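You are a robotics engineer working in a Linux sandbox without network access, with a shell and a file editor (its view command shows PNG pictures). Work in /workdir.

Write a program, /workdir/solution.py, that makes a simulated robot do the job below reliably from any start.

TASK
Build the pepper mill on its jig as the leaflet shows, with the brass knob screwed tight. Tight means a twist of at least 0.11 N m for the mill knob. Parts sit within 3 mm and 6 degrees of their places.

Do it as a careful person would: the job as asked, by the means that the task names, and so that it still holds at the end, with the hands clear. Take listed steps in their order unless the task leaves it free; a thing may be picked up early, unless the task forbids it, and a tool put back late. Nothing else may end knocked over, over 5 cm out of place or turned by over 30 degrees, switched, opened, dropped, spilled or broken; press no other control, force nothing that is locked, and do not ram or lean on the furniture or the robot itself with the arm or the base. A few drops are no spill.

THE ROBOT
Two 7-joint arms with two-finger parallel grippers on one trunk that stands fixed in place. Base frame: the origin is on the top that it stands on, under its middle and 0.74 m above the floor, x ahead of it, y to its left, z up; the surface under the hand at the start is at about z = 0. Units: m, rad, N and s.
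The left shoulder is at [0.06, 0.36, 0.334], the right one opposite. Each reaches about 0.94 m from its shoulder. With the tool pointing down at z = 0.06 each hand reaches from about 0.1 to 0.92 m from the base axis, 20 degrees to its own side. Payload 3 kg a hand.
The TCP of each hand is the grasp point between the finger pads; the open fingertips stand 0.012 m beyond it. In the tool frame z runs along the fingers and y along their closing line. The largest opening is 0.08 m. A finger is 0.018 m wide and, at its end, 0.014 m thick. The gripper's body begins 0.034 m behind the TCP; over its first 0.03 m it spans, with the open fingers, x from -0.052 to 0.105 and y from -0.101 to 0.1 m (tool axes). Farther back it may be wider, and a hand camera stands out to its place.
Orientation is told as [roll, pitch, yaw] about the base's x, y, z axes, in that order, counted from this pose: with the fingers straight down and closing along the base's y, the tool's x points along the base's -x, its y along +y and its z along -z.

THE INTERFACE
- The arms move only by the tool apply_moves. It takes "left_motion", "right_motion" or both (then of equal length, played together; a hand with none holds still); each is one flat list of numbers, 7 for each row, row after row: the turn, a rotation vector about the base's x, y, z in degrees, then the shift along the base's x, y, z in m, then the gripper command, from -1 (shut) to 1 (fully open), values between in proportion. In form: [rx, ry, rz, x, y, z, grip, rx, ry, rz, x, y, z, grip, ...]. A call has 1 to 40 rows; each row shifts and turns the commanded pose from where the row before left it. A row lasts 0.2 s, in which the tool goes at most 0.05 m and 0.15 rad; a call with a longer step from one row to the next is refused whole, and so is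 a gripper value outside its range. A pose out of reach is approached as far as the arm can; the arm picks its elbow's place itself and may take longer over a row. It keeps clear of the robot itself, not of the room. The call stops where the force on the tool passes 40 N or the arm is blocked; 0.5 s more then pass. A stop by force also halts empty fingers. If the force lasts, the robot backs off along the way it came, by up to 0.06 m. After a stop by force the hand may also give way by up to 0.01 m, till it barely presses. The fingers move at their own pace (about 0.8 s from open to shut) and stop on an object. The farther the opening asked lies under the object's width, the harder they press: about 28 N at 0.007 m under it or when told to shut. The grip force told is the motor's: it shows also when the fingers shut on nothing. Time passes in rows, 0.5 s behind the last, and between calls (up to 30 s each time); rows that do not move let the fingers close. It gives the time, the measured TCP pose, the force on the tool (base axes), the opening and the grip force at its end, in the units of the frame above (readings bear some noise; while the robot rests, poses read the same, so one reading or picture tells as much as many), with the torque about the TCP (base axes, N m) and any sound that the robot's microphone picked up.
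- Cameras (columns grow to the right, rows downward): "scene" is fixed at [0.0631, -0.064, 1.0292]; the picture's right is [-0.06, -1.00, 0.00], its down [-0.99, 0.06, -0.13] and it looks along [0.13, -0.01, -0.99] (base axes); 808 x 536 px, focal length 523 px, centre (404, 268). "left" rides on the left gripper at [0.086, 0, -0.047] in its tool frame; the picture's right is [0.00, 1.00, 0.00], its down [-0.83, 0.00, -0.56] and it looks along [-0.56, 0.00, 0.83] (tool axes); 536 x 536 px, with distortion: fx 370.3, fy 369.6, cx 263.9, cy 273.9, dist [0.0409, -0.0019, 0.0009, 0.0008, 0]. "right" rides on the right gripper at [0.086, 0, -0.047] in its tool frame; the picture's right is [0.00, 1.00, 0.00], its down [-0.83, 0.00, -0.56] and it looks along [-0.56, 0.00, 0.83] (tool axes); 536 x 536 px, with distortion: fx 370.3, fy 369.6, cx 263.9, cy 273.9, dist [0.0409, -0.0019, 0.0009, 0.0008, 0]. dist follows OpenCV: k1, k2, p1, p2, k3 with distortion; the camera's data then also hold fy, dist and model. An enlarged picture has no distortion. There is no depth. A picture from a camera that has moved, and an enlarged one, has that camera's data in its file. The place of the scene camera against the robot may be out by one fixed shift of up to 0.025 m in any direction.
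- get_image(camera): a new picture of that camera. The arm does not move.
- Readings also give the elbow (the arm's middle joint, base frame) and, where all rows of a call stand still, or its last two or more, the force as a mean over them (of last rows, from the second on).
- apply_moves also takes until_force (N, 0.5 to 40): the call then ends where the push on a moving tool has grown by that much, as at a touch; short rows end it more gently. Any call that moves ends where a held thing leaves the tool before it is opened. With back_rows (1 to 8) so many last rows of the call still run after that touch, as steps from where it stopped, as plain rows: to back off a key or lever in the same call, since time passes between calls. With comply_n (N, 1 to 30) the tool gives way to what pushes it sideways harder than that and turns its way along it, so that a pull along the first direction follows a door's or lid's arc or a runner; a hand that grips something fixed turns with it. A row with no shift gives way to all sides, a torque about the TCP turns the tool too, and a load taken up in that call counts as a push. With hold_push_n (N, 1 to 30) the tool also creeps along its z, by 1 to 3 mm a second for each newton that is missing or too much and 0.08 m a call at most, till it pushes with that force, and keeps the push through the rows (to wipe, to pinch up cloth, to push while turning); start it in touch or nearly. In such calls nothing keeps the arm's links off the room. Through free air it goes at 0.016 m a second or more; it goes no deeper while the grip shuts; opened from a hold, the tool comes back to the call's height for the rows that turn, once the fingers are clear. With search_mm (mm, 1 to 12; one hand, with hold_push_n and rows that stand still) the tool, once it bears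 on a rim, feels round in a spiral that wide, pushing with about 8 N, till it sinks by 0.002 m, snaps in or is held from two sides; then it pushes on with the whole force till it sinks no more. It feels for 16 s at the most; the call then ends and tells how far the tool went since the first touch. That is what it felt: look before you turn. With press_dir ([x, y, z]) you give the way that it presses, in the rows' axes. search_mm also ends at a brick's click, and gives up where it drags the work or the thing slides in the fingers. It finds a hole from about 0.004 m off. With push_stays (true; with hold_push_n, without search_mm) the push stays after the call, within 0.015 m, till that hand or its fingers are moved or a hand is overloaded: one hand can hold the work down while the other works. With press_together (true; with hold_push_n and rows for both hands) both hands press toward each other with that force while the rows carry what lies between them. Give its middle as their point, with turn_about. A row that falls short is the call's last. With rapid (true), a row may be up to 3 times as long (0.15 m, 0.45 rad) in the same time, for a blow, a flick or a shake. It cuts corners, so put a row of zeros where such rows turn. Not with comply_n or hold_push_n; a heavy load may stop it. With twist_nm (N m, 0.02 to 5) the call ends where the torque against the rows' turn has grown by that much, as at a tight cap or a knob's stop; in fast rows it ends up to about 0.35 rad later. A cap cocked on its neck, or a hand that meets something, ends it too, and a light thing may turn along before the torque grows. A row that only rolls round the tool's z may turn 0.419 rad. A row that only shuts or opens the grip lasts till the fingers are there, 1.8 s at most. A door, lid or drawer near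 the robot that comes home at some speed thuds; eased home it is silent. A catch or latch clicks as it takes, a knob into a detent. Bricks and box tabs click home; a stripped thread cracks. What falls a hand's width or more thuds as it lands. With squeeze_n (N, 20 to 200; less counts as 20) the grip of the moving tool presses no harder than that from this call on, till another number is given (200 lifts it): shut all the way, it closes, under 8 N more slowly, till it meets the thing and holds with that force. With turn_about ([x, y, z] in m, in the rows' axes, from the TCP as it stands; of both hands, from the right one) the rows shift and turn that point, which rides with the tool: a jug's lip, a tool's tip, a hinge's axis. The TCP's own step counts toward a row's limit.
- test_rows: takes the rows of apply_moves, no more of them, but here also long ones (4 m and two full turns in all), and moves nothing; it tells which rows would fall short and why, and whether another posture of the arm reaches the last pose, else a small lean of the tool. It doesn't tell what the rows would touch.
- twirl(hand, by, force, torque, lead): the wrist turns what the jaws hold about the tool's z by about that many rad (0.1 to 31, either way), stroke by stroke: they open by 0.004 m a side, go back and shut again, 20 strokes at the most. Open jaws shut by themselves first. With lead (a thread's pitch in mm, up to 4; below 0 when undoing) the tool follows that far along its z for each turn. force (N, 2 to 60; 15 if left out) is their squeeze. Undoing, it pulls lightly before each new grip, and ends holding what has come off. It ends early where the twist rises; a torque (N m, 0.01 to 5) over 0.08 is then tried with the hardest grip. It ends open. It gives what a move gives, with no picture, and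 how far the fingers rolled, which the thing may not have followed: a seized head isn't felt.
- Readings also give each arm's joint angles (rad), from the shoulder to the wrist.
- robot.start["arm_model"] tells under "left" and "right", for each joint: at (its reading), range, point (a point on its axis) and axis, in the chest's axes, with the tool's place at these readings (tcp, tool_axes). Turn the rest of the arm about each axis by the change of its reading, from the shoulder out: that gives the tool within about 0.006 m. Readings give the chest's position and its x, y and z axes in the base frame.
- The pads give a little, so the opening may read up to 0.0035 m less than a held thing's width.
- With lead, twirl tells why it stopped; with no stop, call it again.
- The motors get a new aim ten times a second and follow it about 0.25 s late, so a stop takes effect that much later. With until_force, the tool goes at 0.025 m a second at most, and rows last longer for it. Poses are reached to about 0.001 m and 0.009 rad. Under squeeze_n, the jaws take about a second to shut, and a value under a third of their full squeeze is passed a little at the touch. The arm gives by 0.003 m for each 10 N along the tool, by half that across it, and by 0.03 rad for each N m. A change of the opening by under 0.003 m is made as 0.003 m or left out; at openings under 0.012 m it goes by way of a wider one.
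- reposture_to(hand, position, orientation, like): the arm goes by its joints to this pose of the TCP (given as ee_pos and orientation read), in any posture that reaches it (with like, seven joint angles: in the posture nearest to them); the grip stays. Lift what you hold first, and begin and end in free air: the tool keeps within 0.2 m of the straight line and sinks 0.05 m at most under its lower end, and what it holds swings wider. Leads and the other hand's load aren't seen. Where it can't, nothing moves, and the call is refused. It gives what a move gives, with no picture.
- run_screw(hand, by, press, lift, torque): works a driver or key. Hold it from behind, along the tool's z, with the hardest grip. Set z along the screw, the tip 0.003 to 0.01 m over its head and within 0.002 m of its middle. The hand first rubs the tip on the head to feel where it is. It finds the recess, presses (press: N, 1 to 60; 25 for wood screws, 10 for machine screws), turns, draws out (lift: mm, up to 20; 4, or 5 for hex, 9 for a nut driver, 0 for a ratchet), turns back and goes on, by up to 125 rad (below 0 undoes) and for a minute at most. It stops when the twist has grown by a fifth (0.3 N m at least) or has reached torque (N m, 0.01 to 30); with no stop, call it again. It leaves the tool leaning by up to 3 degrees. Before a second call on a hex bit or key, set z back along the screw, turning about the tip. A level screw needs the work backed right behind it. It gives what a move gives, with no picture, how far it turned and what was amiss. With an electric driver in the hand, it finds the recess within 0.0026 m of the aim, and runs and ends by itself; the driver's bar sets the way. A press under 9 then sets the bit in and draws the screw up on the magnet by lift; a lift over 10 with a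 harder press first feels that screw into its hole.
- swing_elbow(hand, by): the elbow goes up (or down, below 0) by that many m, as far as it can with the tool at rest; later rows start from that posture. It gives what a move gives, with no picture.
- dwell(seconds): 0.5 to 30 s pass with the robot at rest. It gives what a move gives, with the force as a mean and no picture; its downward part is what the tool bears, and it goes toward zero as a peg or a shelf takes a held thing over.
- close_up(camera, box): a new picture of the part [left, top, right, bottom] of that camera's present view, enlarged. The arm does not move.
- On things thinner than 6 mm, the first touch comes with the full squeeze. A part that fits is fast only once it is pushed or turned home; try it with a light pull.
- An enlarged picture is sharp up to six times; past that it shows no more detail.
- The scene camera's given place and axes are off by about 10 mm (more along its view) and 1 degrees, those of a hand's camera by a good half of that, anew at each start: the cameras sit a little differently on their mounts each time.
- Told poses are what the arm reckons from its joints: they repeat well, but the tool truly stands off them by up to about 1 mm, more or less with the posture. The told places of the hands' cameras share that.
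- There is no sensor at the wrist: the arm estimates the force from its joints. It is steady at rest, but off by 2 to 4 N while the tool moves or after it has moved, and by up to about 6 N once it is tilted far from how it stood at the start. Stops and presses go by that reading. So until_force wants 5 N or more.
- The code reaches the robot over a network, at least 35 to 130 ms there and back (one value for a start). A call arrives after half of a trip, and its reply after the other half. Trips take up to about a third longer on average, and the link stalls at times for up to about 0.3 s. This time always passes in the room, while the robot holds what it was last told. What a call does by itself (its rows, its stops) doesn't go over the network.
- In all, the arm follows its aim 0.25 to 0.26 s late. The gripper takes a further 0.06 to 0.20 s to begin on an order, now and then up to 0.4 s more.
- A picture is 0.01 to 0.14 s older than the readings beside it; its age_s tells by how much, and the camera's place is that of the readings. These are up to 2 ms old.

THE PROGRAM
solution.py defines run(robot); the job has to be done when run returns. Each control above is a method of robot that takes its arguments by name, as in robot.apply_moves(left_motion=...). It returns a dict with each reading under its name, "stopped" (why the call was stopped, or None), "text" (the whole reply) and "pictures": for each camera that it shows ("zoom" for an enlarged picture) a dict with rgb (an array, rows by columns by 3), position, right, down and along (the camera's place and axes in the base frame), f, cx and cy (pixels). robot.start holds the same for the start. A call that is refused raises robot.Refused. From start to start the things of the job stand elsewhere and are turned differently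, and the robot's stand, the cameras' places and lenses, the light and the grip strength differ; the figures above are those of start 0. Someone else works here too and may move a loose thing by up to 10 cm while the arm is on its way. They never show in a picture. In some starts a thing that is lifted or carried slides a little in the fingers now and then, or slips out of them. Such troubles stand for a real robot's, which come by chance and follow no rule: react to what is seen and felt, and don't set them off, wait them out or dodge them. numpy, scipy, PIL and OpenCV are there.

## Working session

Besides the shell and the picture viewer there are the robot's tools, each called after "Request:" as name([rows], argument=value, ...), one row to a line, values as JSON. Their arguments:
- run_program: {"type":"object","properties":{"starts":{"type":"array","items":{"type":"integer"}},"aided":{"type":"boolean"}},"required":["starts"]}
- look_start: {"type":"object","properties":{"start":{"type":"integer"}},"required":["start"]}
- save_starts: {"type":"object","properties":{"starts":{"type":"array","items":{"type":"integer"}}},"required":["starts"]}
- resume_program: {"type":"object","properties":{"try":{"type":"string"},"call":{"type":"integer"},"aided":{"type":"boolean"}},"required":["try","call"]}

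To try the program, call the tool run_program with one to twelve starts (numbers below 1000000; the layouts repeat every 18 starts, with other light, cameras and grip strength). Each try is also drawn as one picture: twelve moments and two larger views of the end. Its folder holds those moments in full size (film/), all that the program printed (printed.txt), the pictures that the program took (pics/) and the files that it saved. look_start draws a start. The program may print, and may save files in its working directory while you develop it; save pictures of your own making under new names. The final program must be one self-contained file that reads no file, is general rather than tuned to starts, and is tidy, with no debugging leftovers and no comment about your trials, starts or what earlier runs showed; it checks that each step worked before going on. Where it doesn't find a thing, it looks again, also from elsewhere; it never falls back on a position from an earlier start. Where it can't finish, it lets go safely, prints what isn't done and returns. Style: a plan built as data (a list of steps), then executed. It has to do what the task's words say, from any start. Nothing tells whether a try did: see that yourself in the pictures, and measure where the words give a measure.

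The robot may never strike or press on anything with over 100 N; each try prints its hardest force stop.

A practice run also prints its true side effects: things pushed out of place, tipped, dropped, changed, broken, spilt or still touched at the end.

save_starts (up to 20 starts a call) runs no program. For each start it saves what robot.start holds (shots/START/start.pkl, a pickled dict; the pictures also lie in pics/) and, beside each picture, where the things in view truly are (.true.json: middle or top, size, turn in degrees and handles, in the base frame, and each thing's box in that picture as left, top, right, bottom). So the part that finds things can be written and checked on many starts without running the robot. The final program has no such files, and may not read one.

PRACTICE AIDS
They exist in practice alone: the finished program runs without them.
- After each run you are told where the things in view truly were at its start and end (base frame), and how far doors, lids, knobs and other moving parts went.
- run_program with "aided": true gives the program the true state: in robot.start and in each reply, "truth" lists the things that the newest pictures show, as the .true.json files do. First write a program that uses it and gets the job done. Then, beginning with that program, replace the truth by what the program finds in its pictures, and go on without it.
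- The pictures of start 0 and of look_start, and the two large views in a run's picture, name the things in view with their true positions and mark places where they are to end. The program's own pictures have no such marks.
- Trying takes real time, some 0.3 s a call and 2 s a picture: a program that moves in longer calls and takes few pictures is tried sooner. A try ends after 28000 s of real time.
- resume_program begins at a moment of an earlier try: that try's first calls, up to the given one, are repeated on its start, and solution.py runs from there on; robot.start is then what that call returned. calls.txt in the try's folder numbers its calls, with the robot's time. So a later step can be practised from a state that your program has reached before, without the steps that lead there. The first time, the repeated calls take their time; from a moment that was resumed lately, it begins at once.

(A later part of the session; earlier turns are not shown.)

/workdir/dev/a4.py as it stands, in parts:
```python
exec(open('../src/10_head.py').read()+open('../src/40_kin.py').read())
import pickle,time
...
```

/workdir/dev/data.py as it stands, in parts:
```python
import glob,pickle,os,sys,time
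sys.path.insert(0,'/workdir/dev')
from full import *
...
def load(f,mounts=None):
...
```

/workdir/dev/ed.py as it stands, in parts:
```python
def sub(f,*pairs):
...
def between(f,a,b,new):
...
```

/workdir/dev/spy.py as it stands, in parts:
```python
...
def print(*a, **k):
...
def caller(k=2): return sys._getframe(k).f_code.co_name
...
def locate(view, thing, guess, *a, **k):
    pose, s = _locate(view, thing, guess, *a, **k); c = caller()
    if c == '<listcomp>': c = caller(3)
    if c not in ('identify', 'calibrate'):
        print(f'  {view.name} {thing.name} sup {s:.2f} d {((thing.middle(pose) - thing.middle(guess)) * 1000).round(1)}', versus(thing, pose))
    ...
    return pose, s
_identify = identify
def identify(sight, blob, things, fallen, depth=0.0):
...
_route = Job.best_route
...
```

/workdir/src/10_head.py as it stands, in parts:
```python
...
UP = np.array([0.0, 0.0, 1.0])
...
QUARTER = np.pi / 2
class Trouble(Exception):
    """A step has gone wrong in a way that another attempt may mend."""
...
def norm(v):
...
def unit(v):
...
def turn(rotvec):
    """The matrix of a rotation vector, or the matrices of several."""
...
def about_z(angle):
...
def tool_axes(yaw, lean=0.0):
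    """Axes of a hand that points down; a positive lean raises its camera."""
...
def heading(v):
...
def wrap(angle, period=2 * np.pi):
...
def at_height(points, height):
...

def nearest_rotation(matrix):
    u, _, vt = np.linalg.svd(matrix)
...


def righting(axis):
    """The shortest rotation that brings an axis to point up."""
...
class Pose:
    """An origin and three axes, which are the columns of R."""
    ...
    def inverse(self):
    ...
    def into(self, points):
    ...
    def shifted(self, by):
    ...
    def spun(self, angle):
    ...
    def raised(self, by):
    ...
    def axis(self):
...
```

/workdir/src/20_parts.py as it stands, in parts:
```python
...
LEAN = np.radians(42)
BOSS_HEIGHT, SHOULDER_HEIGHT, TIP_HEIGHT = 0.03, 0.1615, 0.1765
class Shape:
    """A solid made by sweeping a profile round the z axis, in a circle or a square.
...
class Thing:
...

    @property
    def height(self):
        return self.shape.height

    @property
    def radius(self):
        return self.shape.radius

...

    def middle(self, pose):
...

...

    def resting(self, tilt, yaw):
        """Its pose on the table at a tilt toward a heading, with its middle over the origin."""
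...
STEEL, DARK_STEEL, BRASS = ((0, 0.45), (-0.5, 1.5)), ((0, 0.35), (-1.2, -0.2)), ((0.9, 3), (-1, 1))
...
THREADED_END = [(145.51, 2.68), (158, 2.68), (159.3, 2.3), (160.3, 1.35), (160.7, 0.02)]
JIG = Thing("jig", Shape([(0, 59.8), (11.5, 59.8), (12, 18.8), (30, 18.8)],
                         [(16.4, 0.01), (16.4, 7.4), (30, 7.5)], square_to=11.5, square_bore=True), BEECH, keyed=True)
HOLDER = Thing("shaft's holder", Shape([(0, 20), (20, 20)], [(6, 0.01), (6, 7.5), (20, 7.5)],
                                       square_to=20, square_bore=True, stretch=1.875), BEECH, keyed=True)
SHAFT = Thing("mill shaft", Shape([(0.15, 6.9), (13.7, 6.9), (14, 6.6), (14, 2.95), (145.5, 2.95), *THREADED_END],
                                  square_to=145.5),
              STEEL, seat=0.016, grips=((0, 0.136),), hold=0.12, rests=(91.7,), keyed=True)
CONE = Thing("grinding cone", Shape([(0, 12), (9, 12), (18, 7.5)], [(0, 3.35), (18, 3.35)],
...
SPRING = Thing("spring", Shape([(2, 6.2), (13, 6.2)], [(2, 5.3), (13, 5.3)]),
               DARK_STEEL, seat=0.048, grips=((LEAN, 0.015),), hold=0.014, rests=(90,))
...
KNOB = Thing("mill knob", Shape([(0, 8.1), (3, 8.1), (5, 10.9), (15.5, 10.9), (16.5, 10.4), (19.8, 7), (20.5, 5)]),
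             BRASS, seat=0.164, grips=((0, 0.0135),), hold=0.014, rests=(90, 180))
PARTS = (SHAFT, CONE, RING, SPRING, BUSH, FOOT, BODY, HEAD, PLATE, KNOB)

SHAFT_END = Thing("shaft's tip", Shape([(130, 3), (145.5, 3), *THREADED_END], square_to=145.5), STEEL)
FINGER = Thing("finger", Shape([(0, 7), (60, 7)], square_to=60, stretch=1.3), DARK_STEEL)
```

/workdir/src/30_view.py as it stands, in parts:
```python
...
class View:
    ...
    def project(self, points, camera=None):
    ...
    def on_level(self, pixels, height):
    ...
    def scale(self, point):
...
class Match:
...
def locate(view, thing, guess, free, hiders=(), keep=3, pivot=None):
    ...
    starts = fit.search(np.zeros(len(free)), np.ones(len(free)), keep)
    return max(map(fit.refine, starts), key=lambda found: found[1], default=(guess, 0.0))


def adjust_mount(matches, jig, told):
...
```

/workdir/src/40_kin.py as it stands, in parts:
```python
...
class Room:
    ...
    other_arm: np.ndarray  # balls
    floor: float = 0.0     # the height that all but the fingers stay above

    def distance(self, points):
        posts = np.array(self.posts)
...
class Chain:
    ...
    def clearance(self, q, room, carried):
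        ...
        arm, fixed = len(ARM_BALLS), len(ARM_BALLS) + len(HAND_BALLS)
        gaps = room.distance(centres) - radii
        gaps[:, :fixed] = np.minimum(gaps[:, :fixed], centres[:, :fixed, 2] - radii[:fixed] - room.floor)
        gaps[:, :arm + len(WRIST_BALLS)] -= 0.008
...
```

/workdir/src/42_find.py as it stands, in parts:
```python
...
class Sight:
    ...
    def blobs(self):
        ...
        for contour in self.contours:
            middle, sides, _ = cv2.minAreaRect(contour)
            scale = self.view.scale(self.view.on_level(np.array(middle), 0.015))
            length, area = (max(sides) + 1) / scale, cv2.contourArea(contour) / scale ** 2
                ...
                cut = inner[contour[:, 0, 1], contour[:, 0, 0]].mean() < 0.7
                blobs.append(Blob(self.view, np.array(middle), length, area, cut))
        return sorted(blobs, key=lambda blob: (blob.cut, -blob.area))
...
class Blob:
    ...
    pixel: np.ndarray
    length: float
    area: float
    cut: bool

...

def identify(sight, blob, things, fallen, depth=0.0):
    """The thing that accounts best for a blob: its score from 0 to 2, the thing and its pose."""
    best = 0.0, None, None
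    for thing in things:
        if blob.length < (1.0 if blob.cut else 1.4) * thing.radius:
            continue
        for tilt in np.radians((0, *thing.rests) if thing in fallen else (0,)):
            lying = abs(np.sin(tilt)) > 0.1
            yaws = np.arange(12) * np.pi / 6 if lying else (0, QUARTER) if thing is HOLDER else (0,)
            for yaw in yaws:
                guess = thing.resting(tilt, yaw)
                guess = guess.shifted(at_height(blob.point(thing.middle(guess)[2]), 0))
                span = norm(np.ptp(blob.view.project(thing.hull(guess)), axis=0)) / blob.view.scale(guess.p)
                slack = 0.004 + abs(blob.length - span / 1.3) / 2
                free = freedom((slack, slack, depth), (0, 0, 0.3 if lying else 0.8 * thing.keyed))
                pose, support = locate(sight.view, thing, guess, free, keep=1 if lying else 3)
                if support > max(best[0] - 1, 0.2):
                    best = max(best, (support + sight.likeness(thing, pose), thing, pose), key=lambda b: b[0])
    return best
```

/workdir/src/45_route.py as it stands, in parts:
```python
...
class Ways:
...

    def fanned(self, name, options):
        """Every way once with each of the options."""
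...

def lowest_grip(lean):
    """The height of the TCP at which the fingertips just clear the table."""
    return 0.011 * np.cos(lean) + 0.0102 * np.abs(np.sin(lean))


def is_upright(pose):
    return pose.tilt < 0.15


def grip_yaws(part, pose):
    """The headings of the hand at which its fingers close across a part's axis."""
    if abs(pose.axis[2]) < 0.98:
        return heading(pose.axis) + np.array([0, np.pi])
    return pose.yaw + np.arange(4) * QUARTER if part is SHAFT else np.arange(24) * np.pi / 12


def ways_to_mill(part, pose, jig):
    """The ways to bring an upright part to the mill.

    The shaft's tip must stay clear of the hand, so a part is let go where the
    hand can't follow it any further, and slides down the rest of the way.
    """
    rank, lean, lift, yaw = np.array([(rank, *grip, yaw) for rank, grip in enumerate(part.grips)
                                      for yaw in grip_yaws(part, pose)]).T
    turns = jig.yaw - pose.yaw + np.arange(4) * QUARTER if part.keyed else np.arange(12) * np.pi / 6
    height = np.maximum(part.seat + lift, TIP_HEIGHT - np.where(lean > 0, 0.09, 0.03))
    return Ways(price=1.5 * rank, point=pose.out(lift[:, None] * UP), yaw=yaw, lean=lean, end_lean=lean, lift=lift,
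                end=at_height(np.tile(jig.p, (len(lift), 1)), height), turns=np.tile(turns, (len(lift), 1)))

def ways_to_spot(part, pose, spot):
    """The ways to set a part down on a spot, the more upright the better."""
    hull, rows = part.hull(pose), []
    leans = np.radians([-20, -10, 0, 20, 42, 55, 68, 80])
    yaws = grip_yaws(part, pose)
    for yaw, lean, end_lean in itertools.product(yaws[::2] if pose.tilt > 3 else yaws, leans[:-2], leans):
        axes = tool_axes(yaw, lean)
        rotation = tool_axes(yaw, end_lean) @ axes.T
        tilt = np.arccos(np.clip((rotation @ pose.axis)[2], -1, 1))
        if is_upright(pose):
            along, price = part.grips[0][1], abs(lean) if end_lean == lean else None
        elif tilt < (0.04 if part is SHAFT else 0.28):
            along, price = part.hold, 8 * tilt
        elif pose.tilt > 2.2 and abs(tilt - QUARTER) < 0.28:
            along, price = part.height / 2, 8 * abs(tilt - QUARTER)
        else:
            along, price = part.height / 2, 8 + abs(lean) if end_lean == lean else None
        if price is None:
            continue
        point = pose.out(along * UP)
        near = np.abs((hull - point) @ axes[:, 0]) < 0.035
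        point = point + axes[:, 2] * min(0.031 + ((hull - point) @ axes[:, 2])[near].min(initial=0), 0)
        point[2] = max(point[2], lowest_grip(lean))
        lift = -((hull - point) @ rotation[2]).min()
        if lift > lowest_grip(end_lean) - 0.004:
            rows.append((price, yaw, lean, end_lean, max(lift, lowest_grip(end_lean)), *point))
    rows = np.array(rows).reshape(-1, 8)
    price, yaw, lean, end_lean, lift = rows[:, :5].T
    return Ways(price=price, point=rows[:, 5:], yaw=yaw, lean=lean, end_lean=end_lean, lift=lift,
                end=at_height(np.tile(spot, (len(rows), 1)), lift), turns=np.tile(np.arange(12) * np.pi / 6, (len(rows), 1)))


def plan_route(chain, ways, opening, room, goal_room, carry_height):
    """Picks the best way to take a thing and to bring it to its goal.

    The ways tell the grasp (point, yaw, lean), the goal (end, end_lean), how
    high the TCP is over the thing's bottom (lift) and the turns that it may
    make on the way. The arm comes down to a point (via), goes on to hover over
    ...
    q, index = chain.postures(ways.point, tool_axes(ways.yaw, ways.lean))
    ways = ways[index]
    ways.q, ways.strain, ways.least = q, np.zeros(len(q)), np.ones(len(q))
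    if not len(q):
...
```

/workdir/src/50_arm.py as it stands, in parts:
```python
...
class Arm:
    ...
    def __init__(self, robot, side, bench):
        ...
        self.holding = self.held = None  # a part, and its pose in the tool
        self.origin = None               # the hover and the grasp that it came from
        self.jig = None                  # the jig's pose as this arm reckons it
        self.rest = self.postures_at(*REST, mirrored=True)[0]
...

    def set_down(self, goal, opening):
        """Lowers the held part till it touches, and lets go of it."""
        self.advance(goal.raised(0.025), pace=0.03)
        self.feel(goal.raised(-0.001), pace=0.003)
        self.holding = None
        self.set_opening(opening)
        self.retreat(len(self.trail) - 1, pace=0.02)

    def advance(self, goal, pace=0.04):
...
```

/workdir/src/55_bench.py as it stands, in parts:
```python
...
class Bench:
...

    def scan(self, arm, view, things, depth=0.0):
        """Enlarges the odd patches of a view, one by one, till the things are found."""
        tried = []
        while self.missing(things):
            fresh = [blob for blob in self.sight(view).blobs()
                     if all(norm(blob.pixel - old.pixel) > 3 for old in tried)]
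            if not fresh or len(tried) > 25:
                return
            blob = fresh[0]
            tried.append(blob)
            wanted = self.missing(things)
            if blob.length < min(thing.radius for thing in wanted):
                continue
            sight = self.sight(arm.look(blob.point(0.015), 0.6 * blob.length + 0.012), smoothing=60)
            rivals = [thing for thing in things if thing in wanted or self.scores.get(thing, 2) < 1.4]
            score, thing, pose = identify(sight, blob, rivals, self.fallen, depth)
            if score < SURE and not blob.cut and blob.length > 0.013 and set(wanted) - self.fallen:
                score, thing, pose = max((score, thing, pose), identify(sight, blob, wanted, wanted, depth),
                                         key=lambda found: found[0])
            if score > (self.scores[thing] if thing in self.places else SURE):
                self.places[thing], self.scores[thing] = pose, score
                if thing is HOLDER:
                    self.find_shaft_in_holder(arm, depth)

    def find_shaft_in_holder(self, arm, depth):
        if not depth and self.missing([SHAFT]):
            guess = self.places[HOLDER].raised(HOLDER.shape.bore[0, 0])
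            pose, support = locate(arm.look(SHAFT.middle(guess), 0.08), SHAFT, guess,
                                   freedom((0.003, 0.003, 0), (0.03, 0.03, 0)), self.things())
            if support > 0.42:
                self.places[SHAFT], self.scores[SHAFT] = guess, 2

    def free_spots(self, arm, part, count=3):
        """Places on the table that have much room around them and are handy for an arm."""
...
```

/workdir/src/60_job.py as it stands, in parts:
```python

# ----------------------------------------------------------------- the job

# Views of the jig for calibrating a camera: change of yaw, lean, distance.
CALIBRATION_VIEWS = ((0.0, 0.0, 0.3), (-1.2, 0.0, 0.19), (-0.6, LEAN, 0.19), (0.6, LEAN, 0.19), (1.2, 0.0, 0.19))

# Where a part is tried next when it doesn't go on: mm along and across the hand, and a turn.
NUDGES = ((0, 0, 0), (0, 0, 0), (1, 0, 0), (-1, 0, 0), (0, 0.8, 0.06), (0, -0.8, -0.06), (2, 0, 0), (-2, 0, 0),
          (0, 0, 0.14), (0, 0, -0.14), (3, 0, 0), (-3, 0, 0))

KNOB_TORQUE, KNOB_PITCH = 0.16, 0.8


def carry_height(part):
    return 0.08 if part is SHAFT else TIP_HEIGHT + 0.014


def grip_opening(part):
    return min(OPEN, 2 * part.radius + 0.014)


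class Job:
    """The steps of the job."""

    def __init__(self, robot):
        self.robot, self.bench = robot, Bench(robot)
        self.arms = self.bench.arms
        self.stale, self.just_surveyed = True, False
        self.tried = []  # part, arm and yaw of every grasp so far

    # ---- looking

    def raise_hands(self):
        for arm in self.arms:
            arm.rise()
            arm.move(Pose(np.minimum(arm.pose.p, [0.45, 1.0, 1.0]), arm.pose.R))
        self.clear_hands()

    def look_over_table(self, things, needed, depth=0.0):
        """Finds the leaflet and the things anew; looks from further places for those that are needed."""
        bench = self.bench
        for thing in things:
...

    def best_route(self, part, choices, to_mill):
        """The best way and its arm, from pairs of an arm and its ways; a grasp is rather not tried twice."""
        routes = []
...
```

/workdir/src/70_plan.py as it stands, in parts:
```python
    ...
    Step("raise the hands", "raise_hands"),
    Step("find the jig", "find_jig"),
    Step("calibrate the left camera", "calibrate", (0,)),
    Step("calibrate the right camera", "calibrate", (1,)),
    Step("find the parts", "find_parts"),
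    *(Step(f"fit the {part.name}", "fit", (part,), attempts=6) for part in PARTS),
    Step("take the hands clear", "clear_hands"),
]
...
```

View /tmp/m.png

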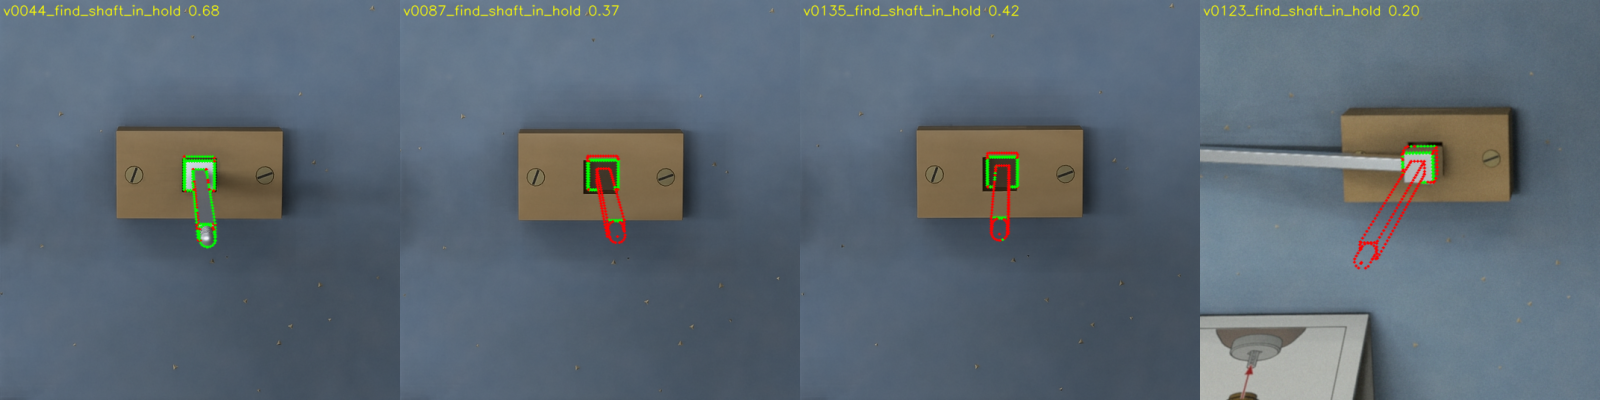

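```bash
cd /workdir; cat > /tmp/e4.py <<'EOF'
import sys; sys.path.insert(0,'/workdir/dev')
from ed import *
sub('src/20_parts.py',
('''SHAFT_END = Thing("shaft's tip", Shape([(130, 3), (145.5, 3), *THREADED_END], square_to=145.5), STEEL)
''','''ROD = Thing("shaft's rod", Shape([(15, 2.95), (145.5, 2.95), *THREADED_END], square_to=145.5), STEEL, keyed=True)
'''),
('rests=(91.7,)','rests=(91.7, 99, 82)'),
('''DARK_STEEL)
''','''DARK_STEEL)


'''),
('''    @property
    def size(self):''','''    @property
    def spins(self):
        """The turns about its axis that are tried for it."""
        return np.arange(6 * round(self.shape.stretch) if self.keyed else 1) * np.pi / 12

    @property
    def size(self):'''))
sub('src/30_view.py',
('''    return max(map(fit.refine, starts), key=lambda found: found[1], default=(guess, 0.0))

''','''    return max(map(fit.refine, starts), key=support_of, default=(guess, 0.0))


def support_of(found):
    return found[1]


def locate_nearest(view, thing, guess, freedoms, hiders, pivot):
    """The fit within the first of ever wider freedoms, unless a wider one gives a clearly better fit."""
    fits = [locate(view, thing, guess, free, hiders, pivot=pivot) for free in freedoms]
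    return fits[np.argmax([support - 0.08 * rank for rank, (_, support) in enumerate(fits)])]

'''))
sub('src/40_kin.py',
('''    floor: float = 0.0     # the height that all but the fingers stay above
''','''    floor: float = 0.0     # the height that all but the fingers stay above
    slack: float = 0.0     # how much of the usual margin is given up in a tight place
'''),
('''gaps = room.distance(centres) - radii
''','''gaps = room.distance(centres) - radii + room.slack
'''))
sub('src/42_find.py',
('''            middle, sides, _ = cv2.minAreaRect(contour)
''','''            middle, sides, _ = rectangle = cv2.minAreaRect(contour)
            runs = np.diff(self.view.on_level(cv2.boxPoints(rectangle), 0.0), axis=0)
'''),
('''np.array(middle), length, area, cut))''','''np.array(middle), length, heading(max(runs, key=norm)), area, cut))'''),
('''    length: float
''','''    length: float
    yaw: float
'''))
between('src/42_find.py','def identify(',None,'''def identify(sight, blob, things, fallen, depth=0.0):
    """The thing that accounts best for a blob: its score from 0 to 2, the thing and its pose."""
    best = 0.0, None, None
    for thing in things:
        if blob.length < (1.0 if blob.cut else 1.4) * thing.radius:
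            continue
        for tilt in np.radians((0, *thing.rests) if thing in fallen else (0,)):
            lying = abs(np.sin(tilt)) > 0.1
            for yaw in blob.yaw + np.arange(0, 12, 6 if thing is SHAFT else 1) * np.pi / 6 if lying else thing.spins:
                guess = thing.resting(tilt, yaw)
                guess = guess.shifted(at_height(blob.point(thing.middle(guess)[2]), 0))
                outline = cv2.minAreaRect(blob.view.project(thing.hull(guess)).astype(np.float32))
                slack = 0.005 + abs(blob.length - max(outline[1]) / blob.view.scale(guess.p)) / 2
                free = freedom((slack, slack, depth), (0, 0, 0.3 if lying else 0.15 * thing.keyed))
                pose, support = locate(sight.view, thing, guess, free, keep=1 if lying or thing.keyed else 3)
                if support > max(best[0] - 1, 0.2):
                    best = max(best, (support + sight.likeness(thing, pose), thing, pose), key=lambda b: b[0])
                elif not lying and support < 0.12:
                    break
    return best
''')
between('src/45_route.py','def lowest_grip','def ways_to_mill','''def lowest_grip(lean):
    """The height of the TCP at which the hand just clears the table."""
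    body = HAND_BALLS[:, 3] - HAND_BALLS[:, :3] @ tool_axes(0.0, lean)[2] + LEAST_ROOM + 0.001
    return max(0.011 * np.cos(lean) + 0.0102 * abs(np.sin(lean)), body.max())


def is_upright(pose):
    return pose.tilt < 0.15


def is_lying(pose):
    return abs(pose.axis[2]) < 0.98


def grip_yaws(part, pose):
    """The headings of the hand at which its fingers meet a part squarely."""
    if is_lying(pose):
        return heading(pose.axis) + np.arange(0, 4, 2 if part is SHAFT else 1) * QUARTER
    return pose.yaw + np.arange(4) * QUARTER if part is SHAFT else np.arange(24) * np.pi / 12


def grip_opening(part, pose):
    width = max(2 * part.radius, part.height * (is_lying(pose) and part is not SHAFT))
    return min(OPEN, width + 0.014)


''')
between('src/45_route.py','def ways_to_spot','def plan_route','''def ways_to_spot(part, pose, spot):
    """The ways to set a part down on a spot.

    A fallen part is turned so near to upright that it settles that way. One
    that stands on its head is laid on its side. Else it is only moved.
    """
    hull, rows, yaws = part.hull(pose), [], grip_yaws(part, pose)
    leans = np.radians([-45, -27, -20, -10, 0, 10, 20, 33, 45, 54, 63, 70, 80])
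    for yaw, lean, end_lean in itertools.product(yaws[::2] if pose.tilt > 3 else yaws, leans[1:-4], leans):
        axes = tool_axes(yaw, lean)
        rotation = tool_axes(yaw, end_lean) @ axes.T
        tilt = np.arccos(np.clip((rotation @ pose.axis)[2], -1, 1))
        if is_upright(pose):
            along, price = part.grips[0][1], abs(lean) if end_lean == lean else None
        elif tilt < (0.04 if part is SHAFT else 0.33):
            along, price = part.hold, 5 * tilt
        elif pose.tilt > 2.2 and abs(tilt - QUARTER) < 0.33:
            along, price = part.height / 2, 5 * abs(tilt - QUARTER)
        else:
            along, price = part.height / 2, 8 + abs(lean) if end_lean == lean else None
        if price is None:
            continue
        point = pose.out(along * UP)
        near = np.abs((hull - point) @ axes[:, 0]) < 0.035
        point = point + axes[:, 2] * min(0.031 + ((hull - point) @ axes[:, 2])[near].min(initial=0), 0)
        point[2] = max(point[2], lowest_grip(lean))
        lift = -((hull - point) @ rotation[2]).min()
        if lift > lowest_grip(end_lean) - 0.004:
            rows.append((price, yaw, lean, end_lean, max(lift, lowest_grip(end_lean)), *point))
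    rows = np.array(rows).reshape(-1, 8)
    price, yaw, lean, end_lean, lift = rows[:, :5].T
    return Ways(price=price, point=rows[:, 5:], yaw=yaw, lean=lean, end_lean=end_lean, lift=lift,
                end=at_height(np.tile(spot, (len(rows), 1)), lift),
                turns=np.tile(np.arange(12) * np.pi / 6, (len(rows), 1)))


''')
sub('src/45_route.py',('''    ways = ways[index]
''','''    ways = ways[index]
'''))
between('src/55_bench.py','    def scan(self','    def free_spots','''    def scan(self, arm, view, things, depth=0.0):
        """Enlarges the odd patches of a view, one by one, till the things are found."""
        if SHAFT in self.missing(things):
            self.find_shaft_in_holder(arm)
        tried = []
        while self.missing(things):
            fresh = [blob for blob in self.sight(view).blobs()
                     if all(norm(blob.pixel - old.pixel) > 3 for old in tried)]
            if not fresh or len(tried) > 25:
                return
            blob = fresh[0]
            tried.append(blob)
            wanted = self.missing(things)
            if blob.length < min(thing.radius for thing in wanted):
                continue
            sight = self.sight(arm.look(blob.point(0.015), 0.6 * blob.length + 0.012), smoothing=60)
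            rivals = [thing for thing in things if thing in wanted or self.scores.get(thing, 2) < 1.4]
            score, thing, pose = identify(sight, blob, rivals, self.fallen, depth)
            if score < SURE and not blob.cut and blob.length > 0.013 and set(wanted) - self.fallen:
                score, thing, pose = max((score, thing, pose), identify(sight, blob, wanted, wanted, depth),
                                         key=lambda found: found[0])
            if score > (self.scores[thing] if thing in self.places else SURE):
                self.places[thing], self.scores[thing] = pose, score

    def find_shaft_in_holder(self, arm):
        guess = self.places[HOLDER].raised(HOLDER.shape.bore[0, 0])
        sway = freedom((0.002, 0.002, 0), (0.04, 0.04, 0))
        if locate(arm.look(SHAFT.middle(guess), 0.08), ROD, guess, sway, self.things(), pivot=guess.p)[1] > 0.38:
            self.places[SHAFT], self.scores[SHAFT] = guess, 2

''')
sub('src/50_arm.py',
('''        self.origin = None               # the hover and the grasp that it came from
''','''        self.origin = None               # where that part stood
'''),
('''    def set_down(self, goal, opening):
        """Lowers the held part till it touches, and lets go of it."""
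        self.advance(goal.raised(0.025), pace=0.03)
        self.feel(goal.raised(-0.001), pace=0.003)
        self.holding = None
        self.set_opening(opening)
        self.retreat(len(self.trail) - 1, pace=0.02)
''','''    def let_go(self):
        self.holding = None
        self.set_opening(min(OPEN, self.gap + 0.018))

    def set_down(self, goal):
        """Lowers the held part till it touches, lets go of it and draws back."""
        self.advance(goal.raised(0.025), pace=0.03)
        self.feel(goal.raised(-0.001), pace=0.003)
        self.let_go()
        self.retreat(len(self.trail) - 1, pace=0.02)

    def presenting(self, place):
        """The tool's pose at which the held part stands upright at a place."""
        pose = self.pose @ self.held
        twist = wrap(place.yaw - pose.yaw, QUARTER) if self.holding.keyed else 0.0
        axes = about_z(twist) @ righting(pose.axis) @ self.pose.R
        return Pose(place.p - axes @ self.held.p, axes)
'''))
open('/workdir/src/60_job.py','w').write('''

# ----------------------------------------------------------------- the job

# Stands for looking at the jig: change of the hand's yaw, its lean, the camera's distance.
CALIBRATION_STANDS = (0.0, 0.0, 0.3), (-1.2, 0.0, 0.19), (-0.6, LEAN, 0.19), (0.6, LEAN, 0.19), (1.2, 0.0, 0.19)
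INSPECTION_STANDS = (-0.8, 0.0, 0.24), (0.8, 0.0, 0.24), (-0.2, 0.0, 0.3), (1.3, 0.0, 0.3), (-1.3, 0.0, 0.3)

# Where a part is tried next when it doesn't go on: mm along and across the hand, and a turn.
NUDGES = ((0, 0, 0), (0, 0, 0), (1, 0, 0), (-1, 0, 0), (0, 0.8, 0.06), (0, -0.8, -0.06), (2, 0, 0), (-2, 0, 0),
          (0, 0, 0.14), (0, 0, -0.14), (3, 0, 0), (-3, 0, 0))

KNOB_TORQUE, KNOB_PITCH, KNOB_RUN = 0.16, 0.8, 0.0048  # N m, mm, and how far it screws down


def carry_height(part):
    return 0.08 if part is SHAFT else TIP_HEIGHT + 0.014


class Job:
    """The steps of the job."""

    def __init__(self, robot):
        self.robot, self.bench = robot, Bench(robot)
        self.arms = self.bench.arms
        self.stale, self.just_surveyed = True, False
        self.tried = []  # part, arm and yaw of every grasp so far

    # ---- looking

    def look_over_table(self, things, needed, depth=0.0):
        """Finds the leaflet and the things anew; looks from further places for those that are needed."""
        bench = self.bench
        for arm in sorted(self.arms, key=lambda arm: arm.outward * arm.pose.p[1]):
            arm.station(*OVERVIEW, mirrored=True)
        views = [arm.look() for arm in self.arms]
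        leaflet, contrast = find_leaflet(views)
        if contrast < 0.4:
            raise Trouble("the leaflet is not to be seen")
        bench.leaflet = leaflet
        for thing in things:
            bench.places.pop(thing, None)
        for arm, view in zip(self.arms, views):
            bench.scan(arm, view, things, depth)
        for arm, lookout in itertools.product(self.arms, LOOKOUTS):
            if bench.missing(needed):
                arm.other.park()
                arm.station(*lookout, mirrored=True)
                bench.scan(arm, arm.look(), things, depth)

    def find_fixtures(self, things, depth):
        self.look_over_table(things, things, depth)
        for thing in self.bench.missing(things):
            raise Trouble(f"the {thing.name} is not to be seen")

    def find_parts(self, needed=PARTS):
        self.look_over_table([part for part in PARTS if part not in self.bench.built], needed)
        self.stale, self.just_surveyed = False, True

    def go_over_jig(self, arm):
        jig = self.bench.places[JIG]
        arm.other.park()
        arm.station(at_height(jig.p, TOP_HEIGHT), heading(jig.p - arm.chain.shoulder) / 2, 0.0)
        arm.trail = [arm.pose]

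    def face(self, arm, point, change, lean, distance):
        """Goes from over the jig to a stand that faces a point; tells whether there was room for that."""
        axes = about_z(change) @ arm.trail[0].R @ turn([0.0, lean, 0.0])
        goal = Pose(point - axes @ (arm.mount.p + distance * arm.mount.axis), axes)
        free = arm.clearance([goal, arm.trail[0]], self.bench.room(arm)) > 0.01
        if free:
            arm.move(goal)
        return free

    def calibrate(self, side):
        """Finds how a camera truly sits on its hand, from views of the jig."""
        arm, jig, matches = self.arms[side], self.bench.places[JIG], []
        jig = Pose(at_height(jig.p, 0), jig.R)
        self.go_over_jig(arm)
        for stand in (None, *CALIBRATION_STANDS):
            boss = jig.out(BOSS_HEIGHT * UP)
            if stand and not self.face(arm, boss, *stand):
                continue
            view = arm.look(boss, 0.035 if stand else 0.08)
            pose, support = locate(view, JIG, jig, freedom((0.03, 0.03, 0.025), (0, 0, 0.05)), keep=5)
            if support > 0.45:
                matches.append(Match.of(view, JIG.shape, pose, (), 3))
                arm.mount, jig = adjust_mount(matches, jig, arm.told_mount)
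        arm.retreat()
        views = [match.view for match in matches]
        for _ in range(2):
            for view in views:
                view.camera = view.tool @ arm.mount
            fits = [locate(view, JIG, jig, freedom((0.002, 0.002, 0.003), (0, 0, 0.02)), keep=1) for view in views]
            matches = [Match.of(view, JIG.shape, pose, (), 3) for view, (pose, _) in zip(views, fits)]
            arm.mount, jig = adjust_mount(matches, jig, arm.told_mount)
        if sum(support > 0.45 and norm((pose.p - jig.p)[:2]) < 0.0018 for pose, support in fits) < 4:
            arm.mount = arm.told_mount
            raise Trouble(f"the {arm.side} camera's views of the jig don't agree")
        arm.jig = self.bench.places[JIG] = Pose(at_height(jig.p, 0), jig.R)

    def check_surroundings(self, arm, point):
        if not self.just_surveyed and self.bench.sight(arm.look(), smoothing=30).has_stray(at_height(point, 0), 0.2):
            raise Trouble("something on the table has been moved")

    def find_below(self, arm, part):
        """Measures a part exactly from the hand that hovers over it."""
        guess, hiders = self.bench.places[part], self.bench.things(but=part) + arm.fingers()
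        view = arm.look(part.middle(guess), 0.55 * part.size + 0.008)
        sway = 0.03 * (part is SHAFT and is_upright(guess))
        free = freedom((0.007, 0.007, 0), (sway, sway, 0.3 if is_lying(guess) else 0.15 * part.keyed))
        guesses = [guess] if is_lying(guess) else [guess.spun(spin) for spin in part.spins]
        pose, support = max((locate(view, part, guess, free, hiders) for guess in guesses), key=support_of)
        if part in self.bench.fallen and part.has_ends:
            rival = locate(view, part, part.reversed(pose), free, hiders)
            pose, support = rival if rival[1] > support + 0.04 else (pose, support)
        if support < 0.27:
            raise Trouble(f"the {part.name} is no longer where it was")
        self.bench.places[part] = pose
        return pose

    def find_in_hand(self, arm):
        """Measures how the held part sits in the fingers: as it was taken, slid down, or askew."""
        part, guess = arm.holding, arm.pose @ arm.held
        if part is SHAFT:
            view = arm.look(guess.out(0.01 * UP), 0.022)
        else:
            view = arm.look(part.middle(guess), 0.55 * part.size + 0.006)
        across = arm.pose.R[:, 1]
        axes = np.c_[np.cross(across, UP), across, UP]
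        tilt, spin = 0.001 / max(norm(arm.held.p), 0.03), 0.04 * part.keyed
        slips = [freedom((0.001, 0.001, 0.001), (tilt / 2, tilt, spin), axes),
                 freedom((0.001, 0.001, 0.012), (tilt / 2, tilt, spin), axes),
                 freedom((0.005, 0.001, 0.012), (tilt, 6 * tilt, 3 * spin), axes)]
        pose, support = locate_nearest(view, part, guess, slips[:1 if part is SPRING else None],
                                       arm.fingers(), arm.pose.p)
        if support < 0.22:
            raise Trouble(f"the {part.name} is not to be seen in the fingers")
        arm.held = arm.pose.inverse() @ pose

    def find_entry(self, arm, part):
        """Where a part has to go in: the jig's socket, or the shaft's tip."""
        hiders = [(part, arm.pose @ arm.held)]
        if part is SHAFT:
            view = arm.look(arm.jig.out(BOSS_HEIGHT * UP), 0.028)
            entry, support = locate(view, JIG, arm.jig, freedom((0.003, 0.003, 0)), hiders)
        else:
            view, seat = arm.look(arm.jig.out((TIP_HEIGHT - 0.007) * UP), 0.018), self.bench.seat(SHAFT, arm.jig)
            sways = [freedom((0.001, 0.001, 0), (sway, sway, 0.05)) for sway in (0.02, 0.06)]
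            hiders += self.bench.mill(arm.jig)[1:]
            shaft, support = locate_nearest(view, SHAFT, seat, sways, hiders, seat.p)
            entry = Pose(shaft.out((SHAFT.height - 0.005) * UP))
        if support < 0.35:
            raise Trouble(f"the place for the {part.name} is not to be seen")
        return Pose(at_height(entry.p, 0), arm.jig.R)

    def inspect(self, arm, part, raised=0.0):
        """Looks at a part's seat from two sides; gives how far from there the part is, if it is seen."""
        seat = self.bench.seat(part, arm.jig).raised(raised)
        point = seat.out((part.height - 0.01 if part is SHAFT else part.height / 2) * UP)
        reach, play = (0.02, 0.008) if part is SHAFT else (0.55 * part.size + 0.006, 0.005)
        sightings = []
        self.go_over_jig(arm)
        for stand in INSPECTION_STANDS:
            if not self.face(arm, point, *stand):
                continue
            view = arm.look(point, reach)
            hiders = [(JIG, arm.jig), *(pair for pair in self.bench.mill(arm.jig) if pair[0] is not part)]
            pose, support = locate(view, part, seat, freedom((play, play, 0), (0, 0, 0.1 * part.keyed)), hiders)
            if support < 0.3:
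                continue
            sighting = view.camera.p, unit(point + pose.p - seat.p - view.camera.p)
            for earlier in sightings:
                offset, apart = crossing(earlier, sighting)
                offset = offset - point
                if apart < 0.002 and norm(offset[:2]) < play - 0.002 and abs(offset[2]) < 0.0028:
                    return offset
            sightings.append(sighting)
        return None

    # ---- handling

    def best_route(self, part, choices, to_mill, slack=0.0):
        """The best way and its arm, from pairs of an arm and its ways; a grasp is rather not tried twice."""
        routes, opening = [], grip_opening(part, self.bench.places[part])
        for arm, ways in choices:
            for yaw in (yaw for *grasp, yaw in self.tried if grasp == [part, arm]):
                ways = ways.priced(0.7 * (np.abs(wrap(ways.yaw - yaw)) < 0.6))
            rooms = replace(self.bench.room(arm, part), slack=slack), self.bench.room(arm, part, mill=not to_mill)
            with suppress(Trouble):
                routes.append((plan_route(arm.chain, ways, opening, *rooms, carry_height(part)), arm))
        return min(routes, key=lambda route: route[0].cost, default=(None, None))

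    def take(self, arm, part, way):
        """Grips a part and lifts it to the way's via point; tells whether the part lay as the way needs it."""
        before, axes = self.bench.places[part], tool_axes(way.yaw, way.lean)
        grip, via = Pose(way.point, axes), Pose(way.via, axes)
        self.tried.append((part, arm, way.yaw))
        arm.other.park()
        arm.travel(way.top_q)
        self.check_surroundings(arm, way.point)
        arm.opening = opening = grip_opening(part, before)
        if arm.clearance([via, grip.shifted(way.hover), grip], self.bench.room(arm, part)) < -0.008:
            raise Trouble(f"the {arm.side} arm is in no posture to take the {part.name}")
        arm.advance(via)
        arm.advance(grip.shifted(way.hover))
        pose = self.find_below(arm, part)
        self.check_surroundings(arm, way.point)
        if pose.axis @ before.axis < 0:
            arm.retreat()
            return False
        spin = wrap(pose.yaw - before.yaw, QUARTER) if part is SHAFT else 0.0
        if is_lying(pose):
            spin = heading(pose.axis) - heading(before.axis)
        shift = pose.out(before.into(grip.p) * UP) - before.out(before.into(grip.p) * UP)
        grip = Pose(grip.p + at_height(shift, 0), about_z(spin) @ axes)
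        arm.move(grip.shifted(way.hover))
        arm.trail.append(arm.pose)
        if not any(arm.feel(grip) or arm.pose.p[2] < grip.p[2] + 0.003 for _ in range(2)):
            raise Trouble(f"the hand met something on its way down to the {part.name}")
        arm.origin, arm.held = pose, arm.pose.inverse() @ pose
        arm.held.p[1] -= arm.held.out(pose.into(grip.p) * UP)[1]
        arm.set_opening(0.0)
        if not 0.003 < arm.gap < opening - 0.008:
            arm.set_opening(opening)
            raise Trouble(f"the fingers missed the {part.name}")
        arm.holding = part
        del self.bench.places[part]
        arm.retreat(depth=1, pace=0.03)
        return True

    def shift(self, part):
        """Sets a part down on a free spot, turning it toward upright on the way."""
        choices = [(arm, ways_to_spot(part, self.bench.places[part], spot))
                   for arm in self.arms for spot in self.bench.free_spots(arm, part)]
        way, arm = self.best_route(part, choices, to_mill=False)
        if arm is None:
            way, arm = self.best_route(part, choices, to_mill=False, slack=0.006)
        if arm is None:
            raise Trouble(f"neither hand can get at the {part.name}")
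        if self.take(arm, part, way):
            self.bench.fallen.add(part)
            self.stale = True
            end = Pose(way.end, tool_axes(way.end_yaw, way.end_lean))
            over = at_height(way.end, carry_height(part) + way.lift)
            arm.advance(Pose(stood_back(over, way.end_yaw), end.R))
            arm.advance(Pose(over, end.R))
            arm.set_down(end)
            arm.rise()

    def fetch(self, part):
        """Takes a part for the mill, after moving it where it has fallen or is hard to get at.

        Gives the arm and its way, or nothing where the part isn't on the table.
        """
        bench = self.bench
        for _ in range(6):
            if self.stale or bench.missing([part]):
                self.find_parts([part])
            if bench.missing([part]):
                return None, None
            choices = [(arm, ways_to_mill(part, bench.places[part], arm.jig))
                       for arm in self.arms if is_upright(bench.places[part])]
            way, arm = self.best_route(part, choices, to_mill=True)
            if arm is None:
                self.shift(part)
            elif self.take(arm, part, way):
                return arm, way
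        raise Trouble(f"the {part.name} can't be brought to a handy place")

    def lower(self, arm, place, depth, enough):
        """Lowers the held part at a place, trying around it till its bottom is low enough."""
        def goal(nudge, height):
            along, across, twist = nudge
            side = arm.pose.R[:, 1]
            point = at_height(place.p, height) + 0.001 * (along * np.cross(side, UP) + across * side)
            return arm.presenting(Pose(point, about_z(twist) @ place.R))

        def bottom():
            return (arm.pose @ arm.held).p[2]

        for attempt, nudge in enumerate(NUDGES):
            if attempt == 1 and bottom() > enough:
                self.find_in_hand(arm)
            if bottom() < enough:
                return
            if attempt:
                arm.move(arm.pose.raised(0.004), pace=0.004)
                arm.move(goal(nudge, bottom()), pace=0.004)
            arm.feel(goal(nudge, depth), pace=0.003)
        if bottom() > enough:
            raise Trouble(f"the {arm.holding.name} doesn't go on")

    def thread(self, arm, part, way):
        """Brings the held part over the mill and down to its seat, or as near as the hand can follow."""
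        over = at_height(way.end, carry_height(part) + way.lift)
        arm.advance(Pose(stood_back(over, way.end_yaw), tool_axes(way.end_yaw, way.end_lean)))
        self.find_in_hand(arm)
        entry = self.find_entry(arm, part)
        if (arm.pose @ arm.held).tilt > 0.3:
            raise Trouble(f"the {part.name} is askew in the fingers")
        start = arm.presenting(entry.raised(carry_height(part)))
        if start.p[2] > arm.pose.p[2] + 0.002:
            arm.advance(Pose(at_height(arm.pose.p, start.p[2]), arm.pose.R))
        arm.advance(start, pace=0.02)
        arm.trail.append(arm.pose)
        if part is SHAFT:
            self.lower(arm, entry, part.seat - 0.001, part.seat + 0.003)
        elif part is KNOB:
            self.lower(arm, entry, part.seat + KNOB_RUN - 0.002, TIP_HEIGHT - 0.004)
        else:
            end = max(part.seat - 0.001, way.end[2] + carry_height(part) - start.p[2])
            if end < SHOULDER_HEIGHT - 0.01:
                self.lower(arm, entry, SHOULDER_HEIGHT - 0.008, SHOULDER_HEIGHT - 0.004)
                entry = arm.jig.shifted(np.clip((entry.p - arm.jig.p) / 2, -0.001, 0.001))
            self.lower(arm, entry, end, end + 0.0035)
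        arm.let_go()
        arm.retreat(len(arm.trail) - 1, pace=0.025)
        arm.rise()

    def put_back(self, arm):
        """Returns the held part to where it stood."""
        depth = len(arm.trail)
        grip = arm.origin @ arm.held.inverse()
        arm.advance(Pose(at_height(grip.p, arm.pose.p[2]), grip.R))
        if arm.holding is SHAFT and is_upright(arm.origin):
            arm.advance(grip.raised(0.025), pace=0.02)
            with suppress(Trouble):
                self.lower(arm, arm.origin, arm.origin.p[2] - 0.001, arm.origin.p[2] + 0.003)
            arm.let_go()
        else:
            arm.set_down(grip)
        arm.retreat(depth, pace=0.025)

    # ---- the steps

    def raise_hands(self):
        for arm in self.arms:
            arm.rise()
            arm.move(Pose(np.minimum(arm.pose.p, [0.45, 1.0, 1.0]), arm.pose.R))
        self.clear_hands()

    def clear_hands(self):
        for arm in sorted(self.arms, key=lambda arm: -arm.pose.p[2]):
            arm.park()

    def fit(self, part):
        """Takes a part from the table, fits it to the mill and checks that it sits there."""
        arm, way = self.fetch(part)
        if arm:
            self.thread(arm, part, way)
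        self.bench.built.append(part)
        seated = False
        try:
            seated = any(self.inspect(arm, part, KNOB_RUN * (part is KNOB)) is not None
                         for arm in ((arm, arm.other) if arm else self.arms))
        finally:
            if not seated:
                self.bench.built.pop()
        if not seated:
            raise Trouble(f"the {part.name} is neither in its seat nor on the table")
        for arm in self.arms:
            arm.retreat()
        self.just_surveyed = False

    def tighten(self):
        """Turns the knob till its twist has risen to the torque that holds it tight."""
        arm = min(self.arms, key=lambda arm: norm(arm.pose.p - arm.jig.p))
        offset = self.inspect(arm, KNOB, KNOB_RUN / 2)
        if offset is None:
            raise Trouble("the knob is not to be seen on the shaft")
        grip = Pose(at_height(arm.jig.p, KNOB.seat + KNOB_RUN / 2 + KNOB.grips[0][1]) + offset, arm.trail[0].R)
        arm.opening = grip_opening(KNOB, arm.jig)
        arm.move(grip.raised(0.05))
        arm.trail.append(arm.pose)
        if not any(arm.feel(grip) or arm.is_at(grip) for _ in range(2)):
            raise Trouble("the hand met something on its way down to the knob")
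        for _ in range(6):
            reply = arm.read(self.robot.twirl(hand=arm.side, by=31, force=15, torque=KNOB_TORQUE, lead=KNOB_PITCH))
            if "rose to the torque" in (reply["stopped"] or ""):
                break
        else:
            raise Trouble("the knob doesn't get tight")
        arm.trail = [Pose(grip.raised(0.05).p, arm.pose.R)]
        arm.retreat(pace=0.025)
        arm.rise()
        if self.inspect(arm, KNOB) is None:
            raise Trouble("the knob is not down on the plate")
        arm.retreat()

    def recover(self):
        """Puts back what a hand still holds, and takes the hands up and out of the way."""
        self.stale = True
        for arm in self.arms:
            for _ in range(3):
                try:
                    if arm.holding:
                        arm.retreat(depth=1, pace=0.02)
                        self.put_back(arm)
                    arm.retreat(pace=0.025)
                    arm.rise()
                    break
                except Trouble as trouble:
                    print(f"While drawing back: {trouble}.")
''')
sub('src/20_parts.py',('''    def resting(self''','''    def reversed(self, pose):
        """Its pose on the table when turned end for end."""
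        tilt, yaw = np.pi - pose.tilt, heading(-pose.axis)
        tilt = min(np.radians((0, *self.rests)), key=lambda rest: abs(rest - tilt))
        return self.resting(tilt, yaw).shifted(at_height(self.middle(pose), 0))

    def resting(self'''),
('''    @property
    def size(self):''','''    @property
    def has_ends(self):
        """Whether its two ends differ and it can stand on either."""
        return 180 in self.rests

    @property
    def size(self):'''))
sub('src/10_head.py',('''def nearest_rotation(''','''def crossing(first, second):
    """Where two rays (origin, direction) come nearest to each other, and how far apart they are there."""
    (a, u), (b, v) = first, second
    s, t = np.linalg.lstsq(np.c_[u, -v], b - a, rcond=None)[0]
    return (a + s * u + b + t * v) / 2, norm(a + s * u - b - t * v)


def nearest_rotation('''))
sub('src/45_route.py',('''    def fanned(self''','''    def priced(self, extra):
        ways = self[:]
        ways.price = self.price + extra
        return ways

    def fanned(self'''))
sub('src/70_plan.py',('''    Step("find the jig", "find_jig"),
''','''    Step("find the jig", "find_fixtures", ((JIG, HOLDER), 0.025)),
'''),
('''    Step("find the parts"''','''    Step("find the shaft's holder", "find_fixtures", ((HOLDER,), 0.0)),
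    Step("find the parts"'''),
('''    Step("take the hands clear"''','''    Step("screw the knob tight", "tighten"),
    Step("take the hands clear"'''))
sub('dev/spy.py',('def best_route(self, part, choices, to_mill):\n    w, a = _route(self, part, choices, to_mill)','def best_route(self, part, choices, to_mill, slack=0.0):\n    w, a = _route(self, part, choices, to_mill, slack)'),
('''    if c == '<listcomp>': c = caller(3)
''','''    if c in ('<listcomp>', '<genexpr>'): c = caller(3)
'''),
('''_identify = identify''','''_inspect = Job.inspect
def inspect(self, arm, part, raised=0.0):
    r = _inspect(self, arm, part, raised); print('  inspect', part.name, r if r is None else (r * 1000).round(1)); return r
Job.inspect = inspect
_identify = identify'''))
sub('dev/fits.py',('SHAFT_END','ROD'))
EOF
python3 /tmp/e4.py && dev/build.sh dev/spy.py && cd dev; cat > /tmp/t.py <<'EOF'
import sys; sys.path.insert(0,'/workdir/dev')
from t_post import *
out=[]
for f in sorted(glob.glob('/workdir/runs/014*/v*_find_shaft_in_holder.fit')):
    name,p,R,s,gp,gR=pickle.load(open(f,'rb')); v=load(f[:-4]); g=Pose(gp,gR)
    out.append(f'{s:.2f}>{locate(v,ROD,g,freedom((0.002, 0.002, 0), (0.04, 0.04, 0)),[(HOLDER,g.raised(-.006))],pivot=gp)[1]:.2f}')
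print(*out); print([(l,round(lowest_grip(np.radians(l)),4)) for l in (-45,-27,-20,0,20,42,45,54,63,70,80)])
EOF
python3 /tmp/t.py
```

```text
0.60>0.54 0.20>0.08 0.19>0.07 0.20>0.07 0.20>0.08 0.20>0.08 0.60>0.52 0.72>0.68 0.64>0.60 0.57>0.49 0.63>0.60 0.63>0.54 0.59>0.54 0.65>0.59 0.66>0.60 0.68>0.58 0.37>0.11 0.42>0.11 0.43>0.11 0.37>0.09 0.38>0.11
[(-45, np.float64(0.0467)), (-27, np.float64(0.0144)), (-20, np.float64(0.0138)), (0, np.float64(0.011)), (20, np.float64(0.0138)), (42, np.float64(0.015)), (45, np.float64(0.015)), (54, np.float64(0.0157)), (63, np.float64(0.0268)), (70, np.float64(0.0352)), (80, np.float64(0.0466))]
```

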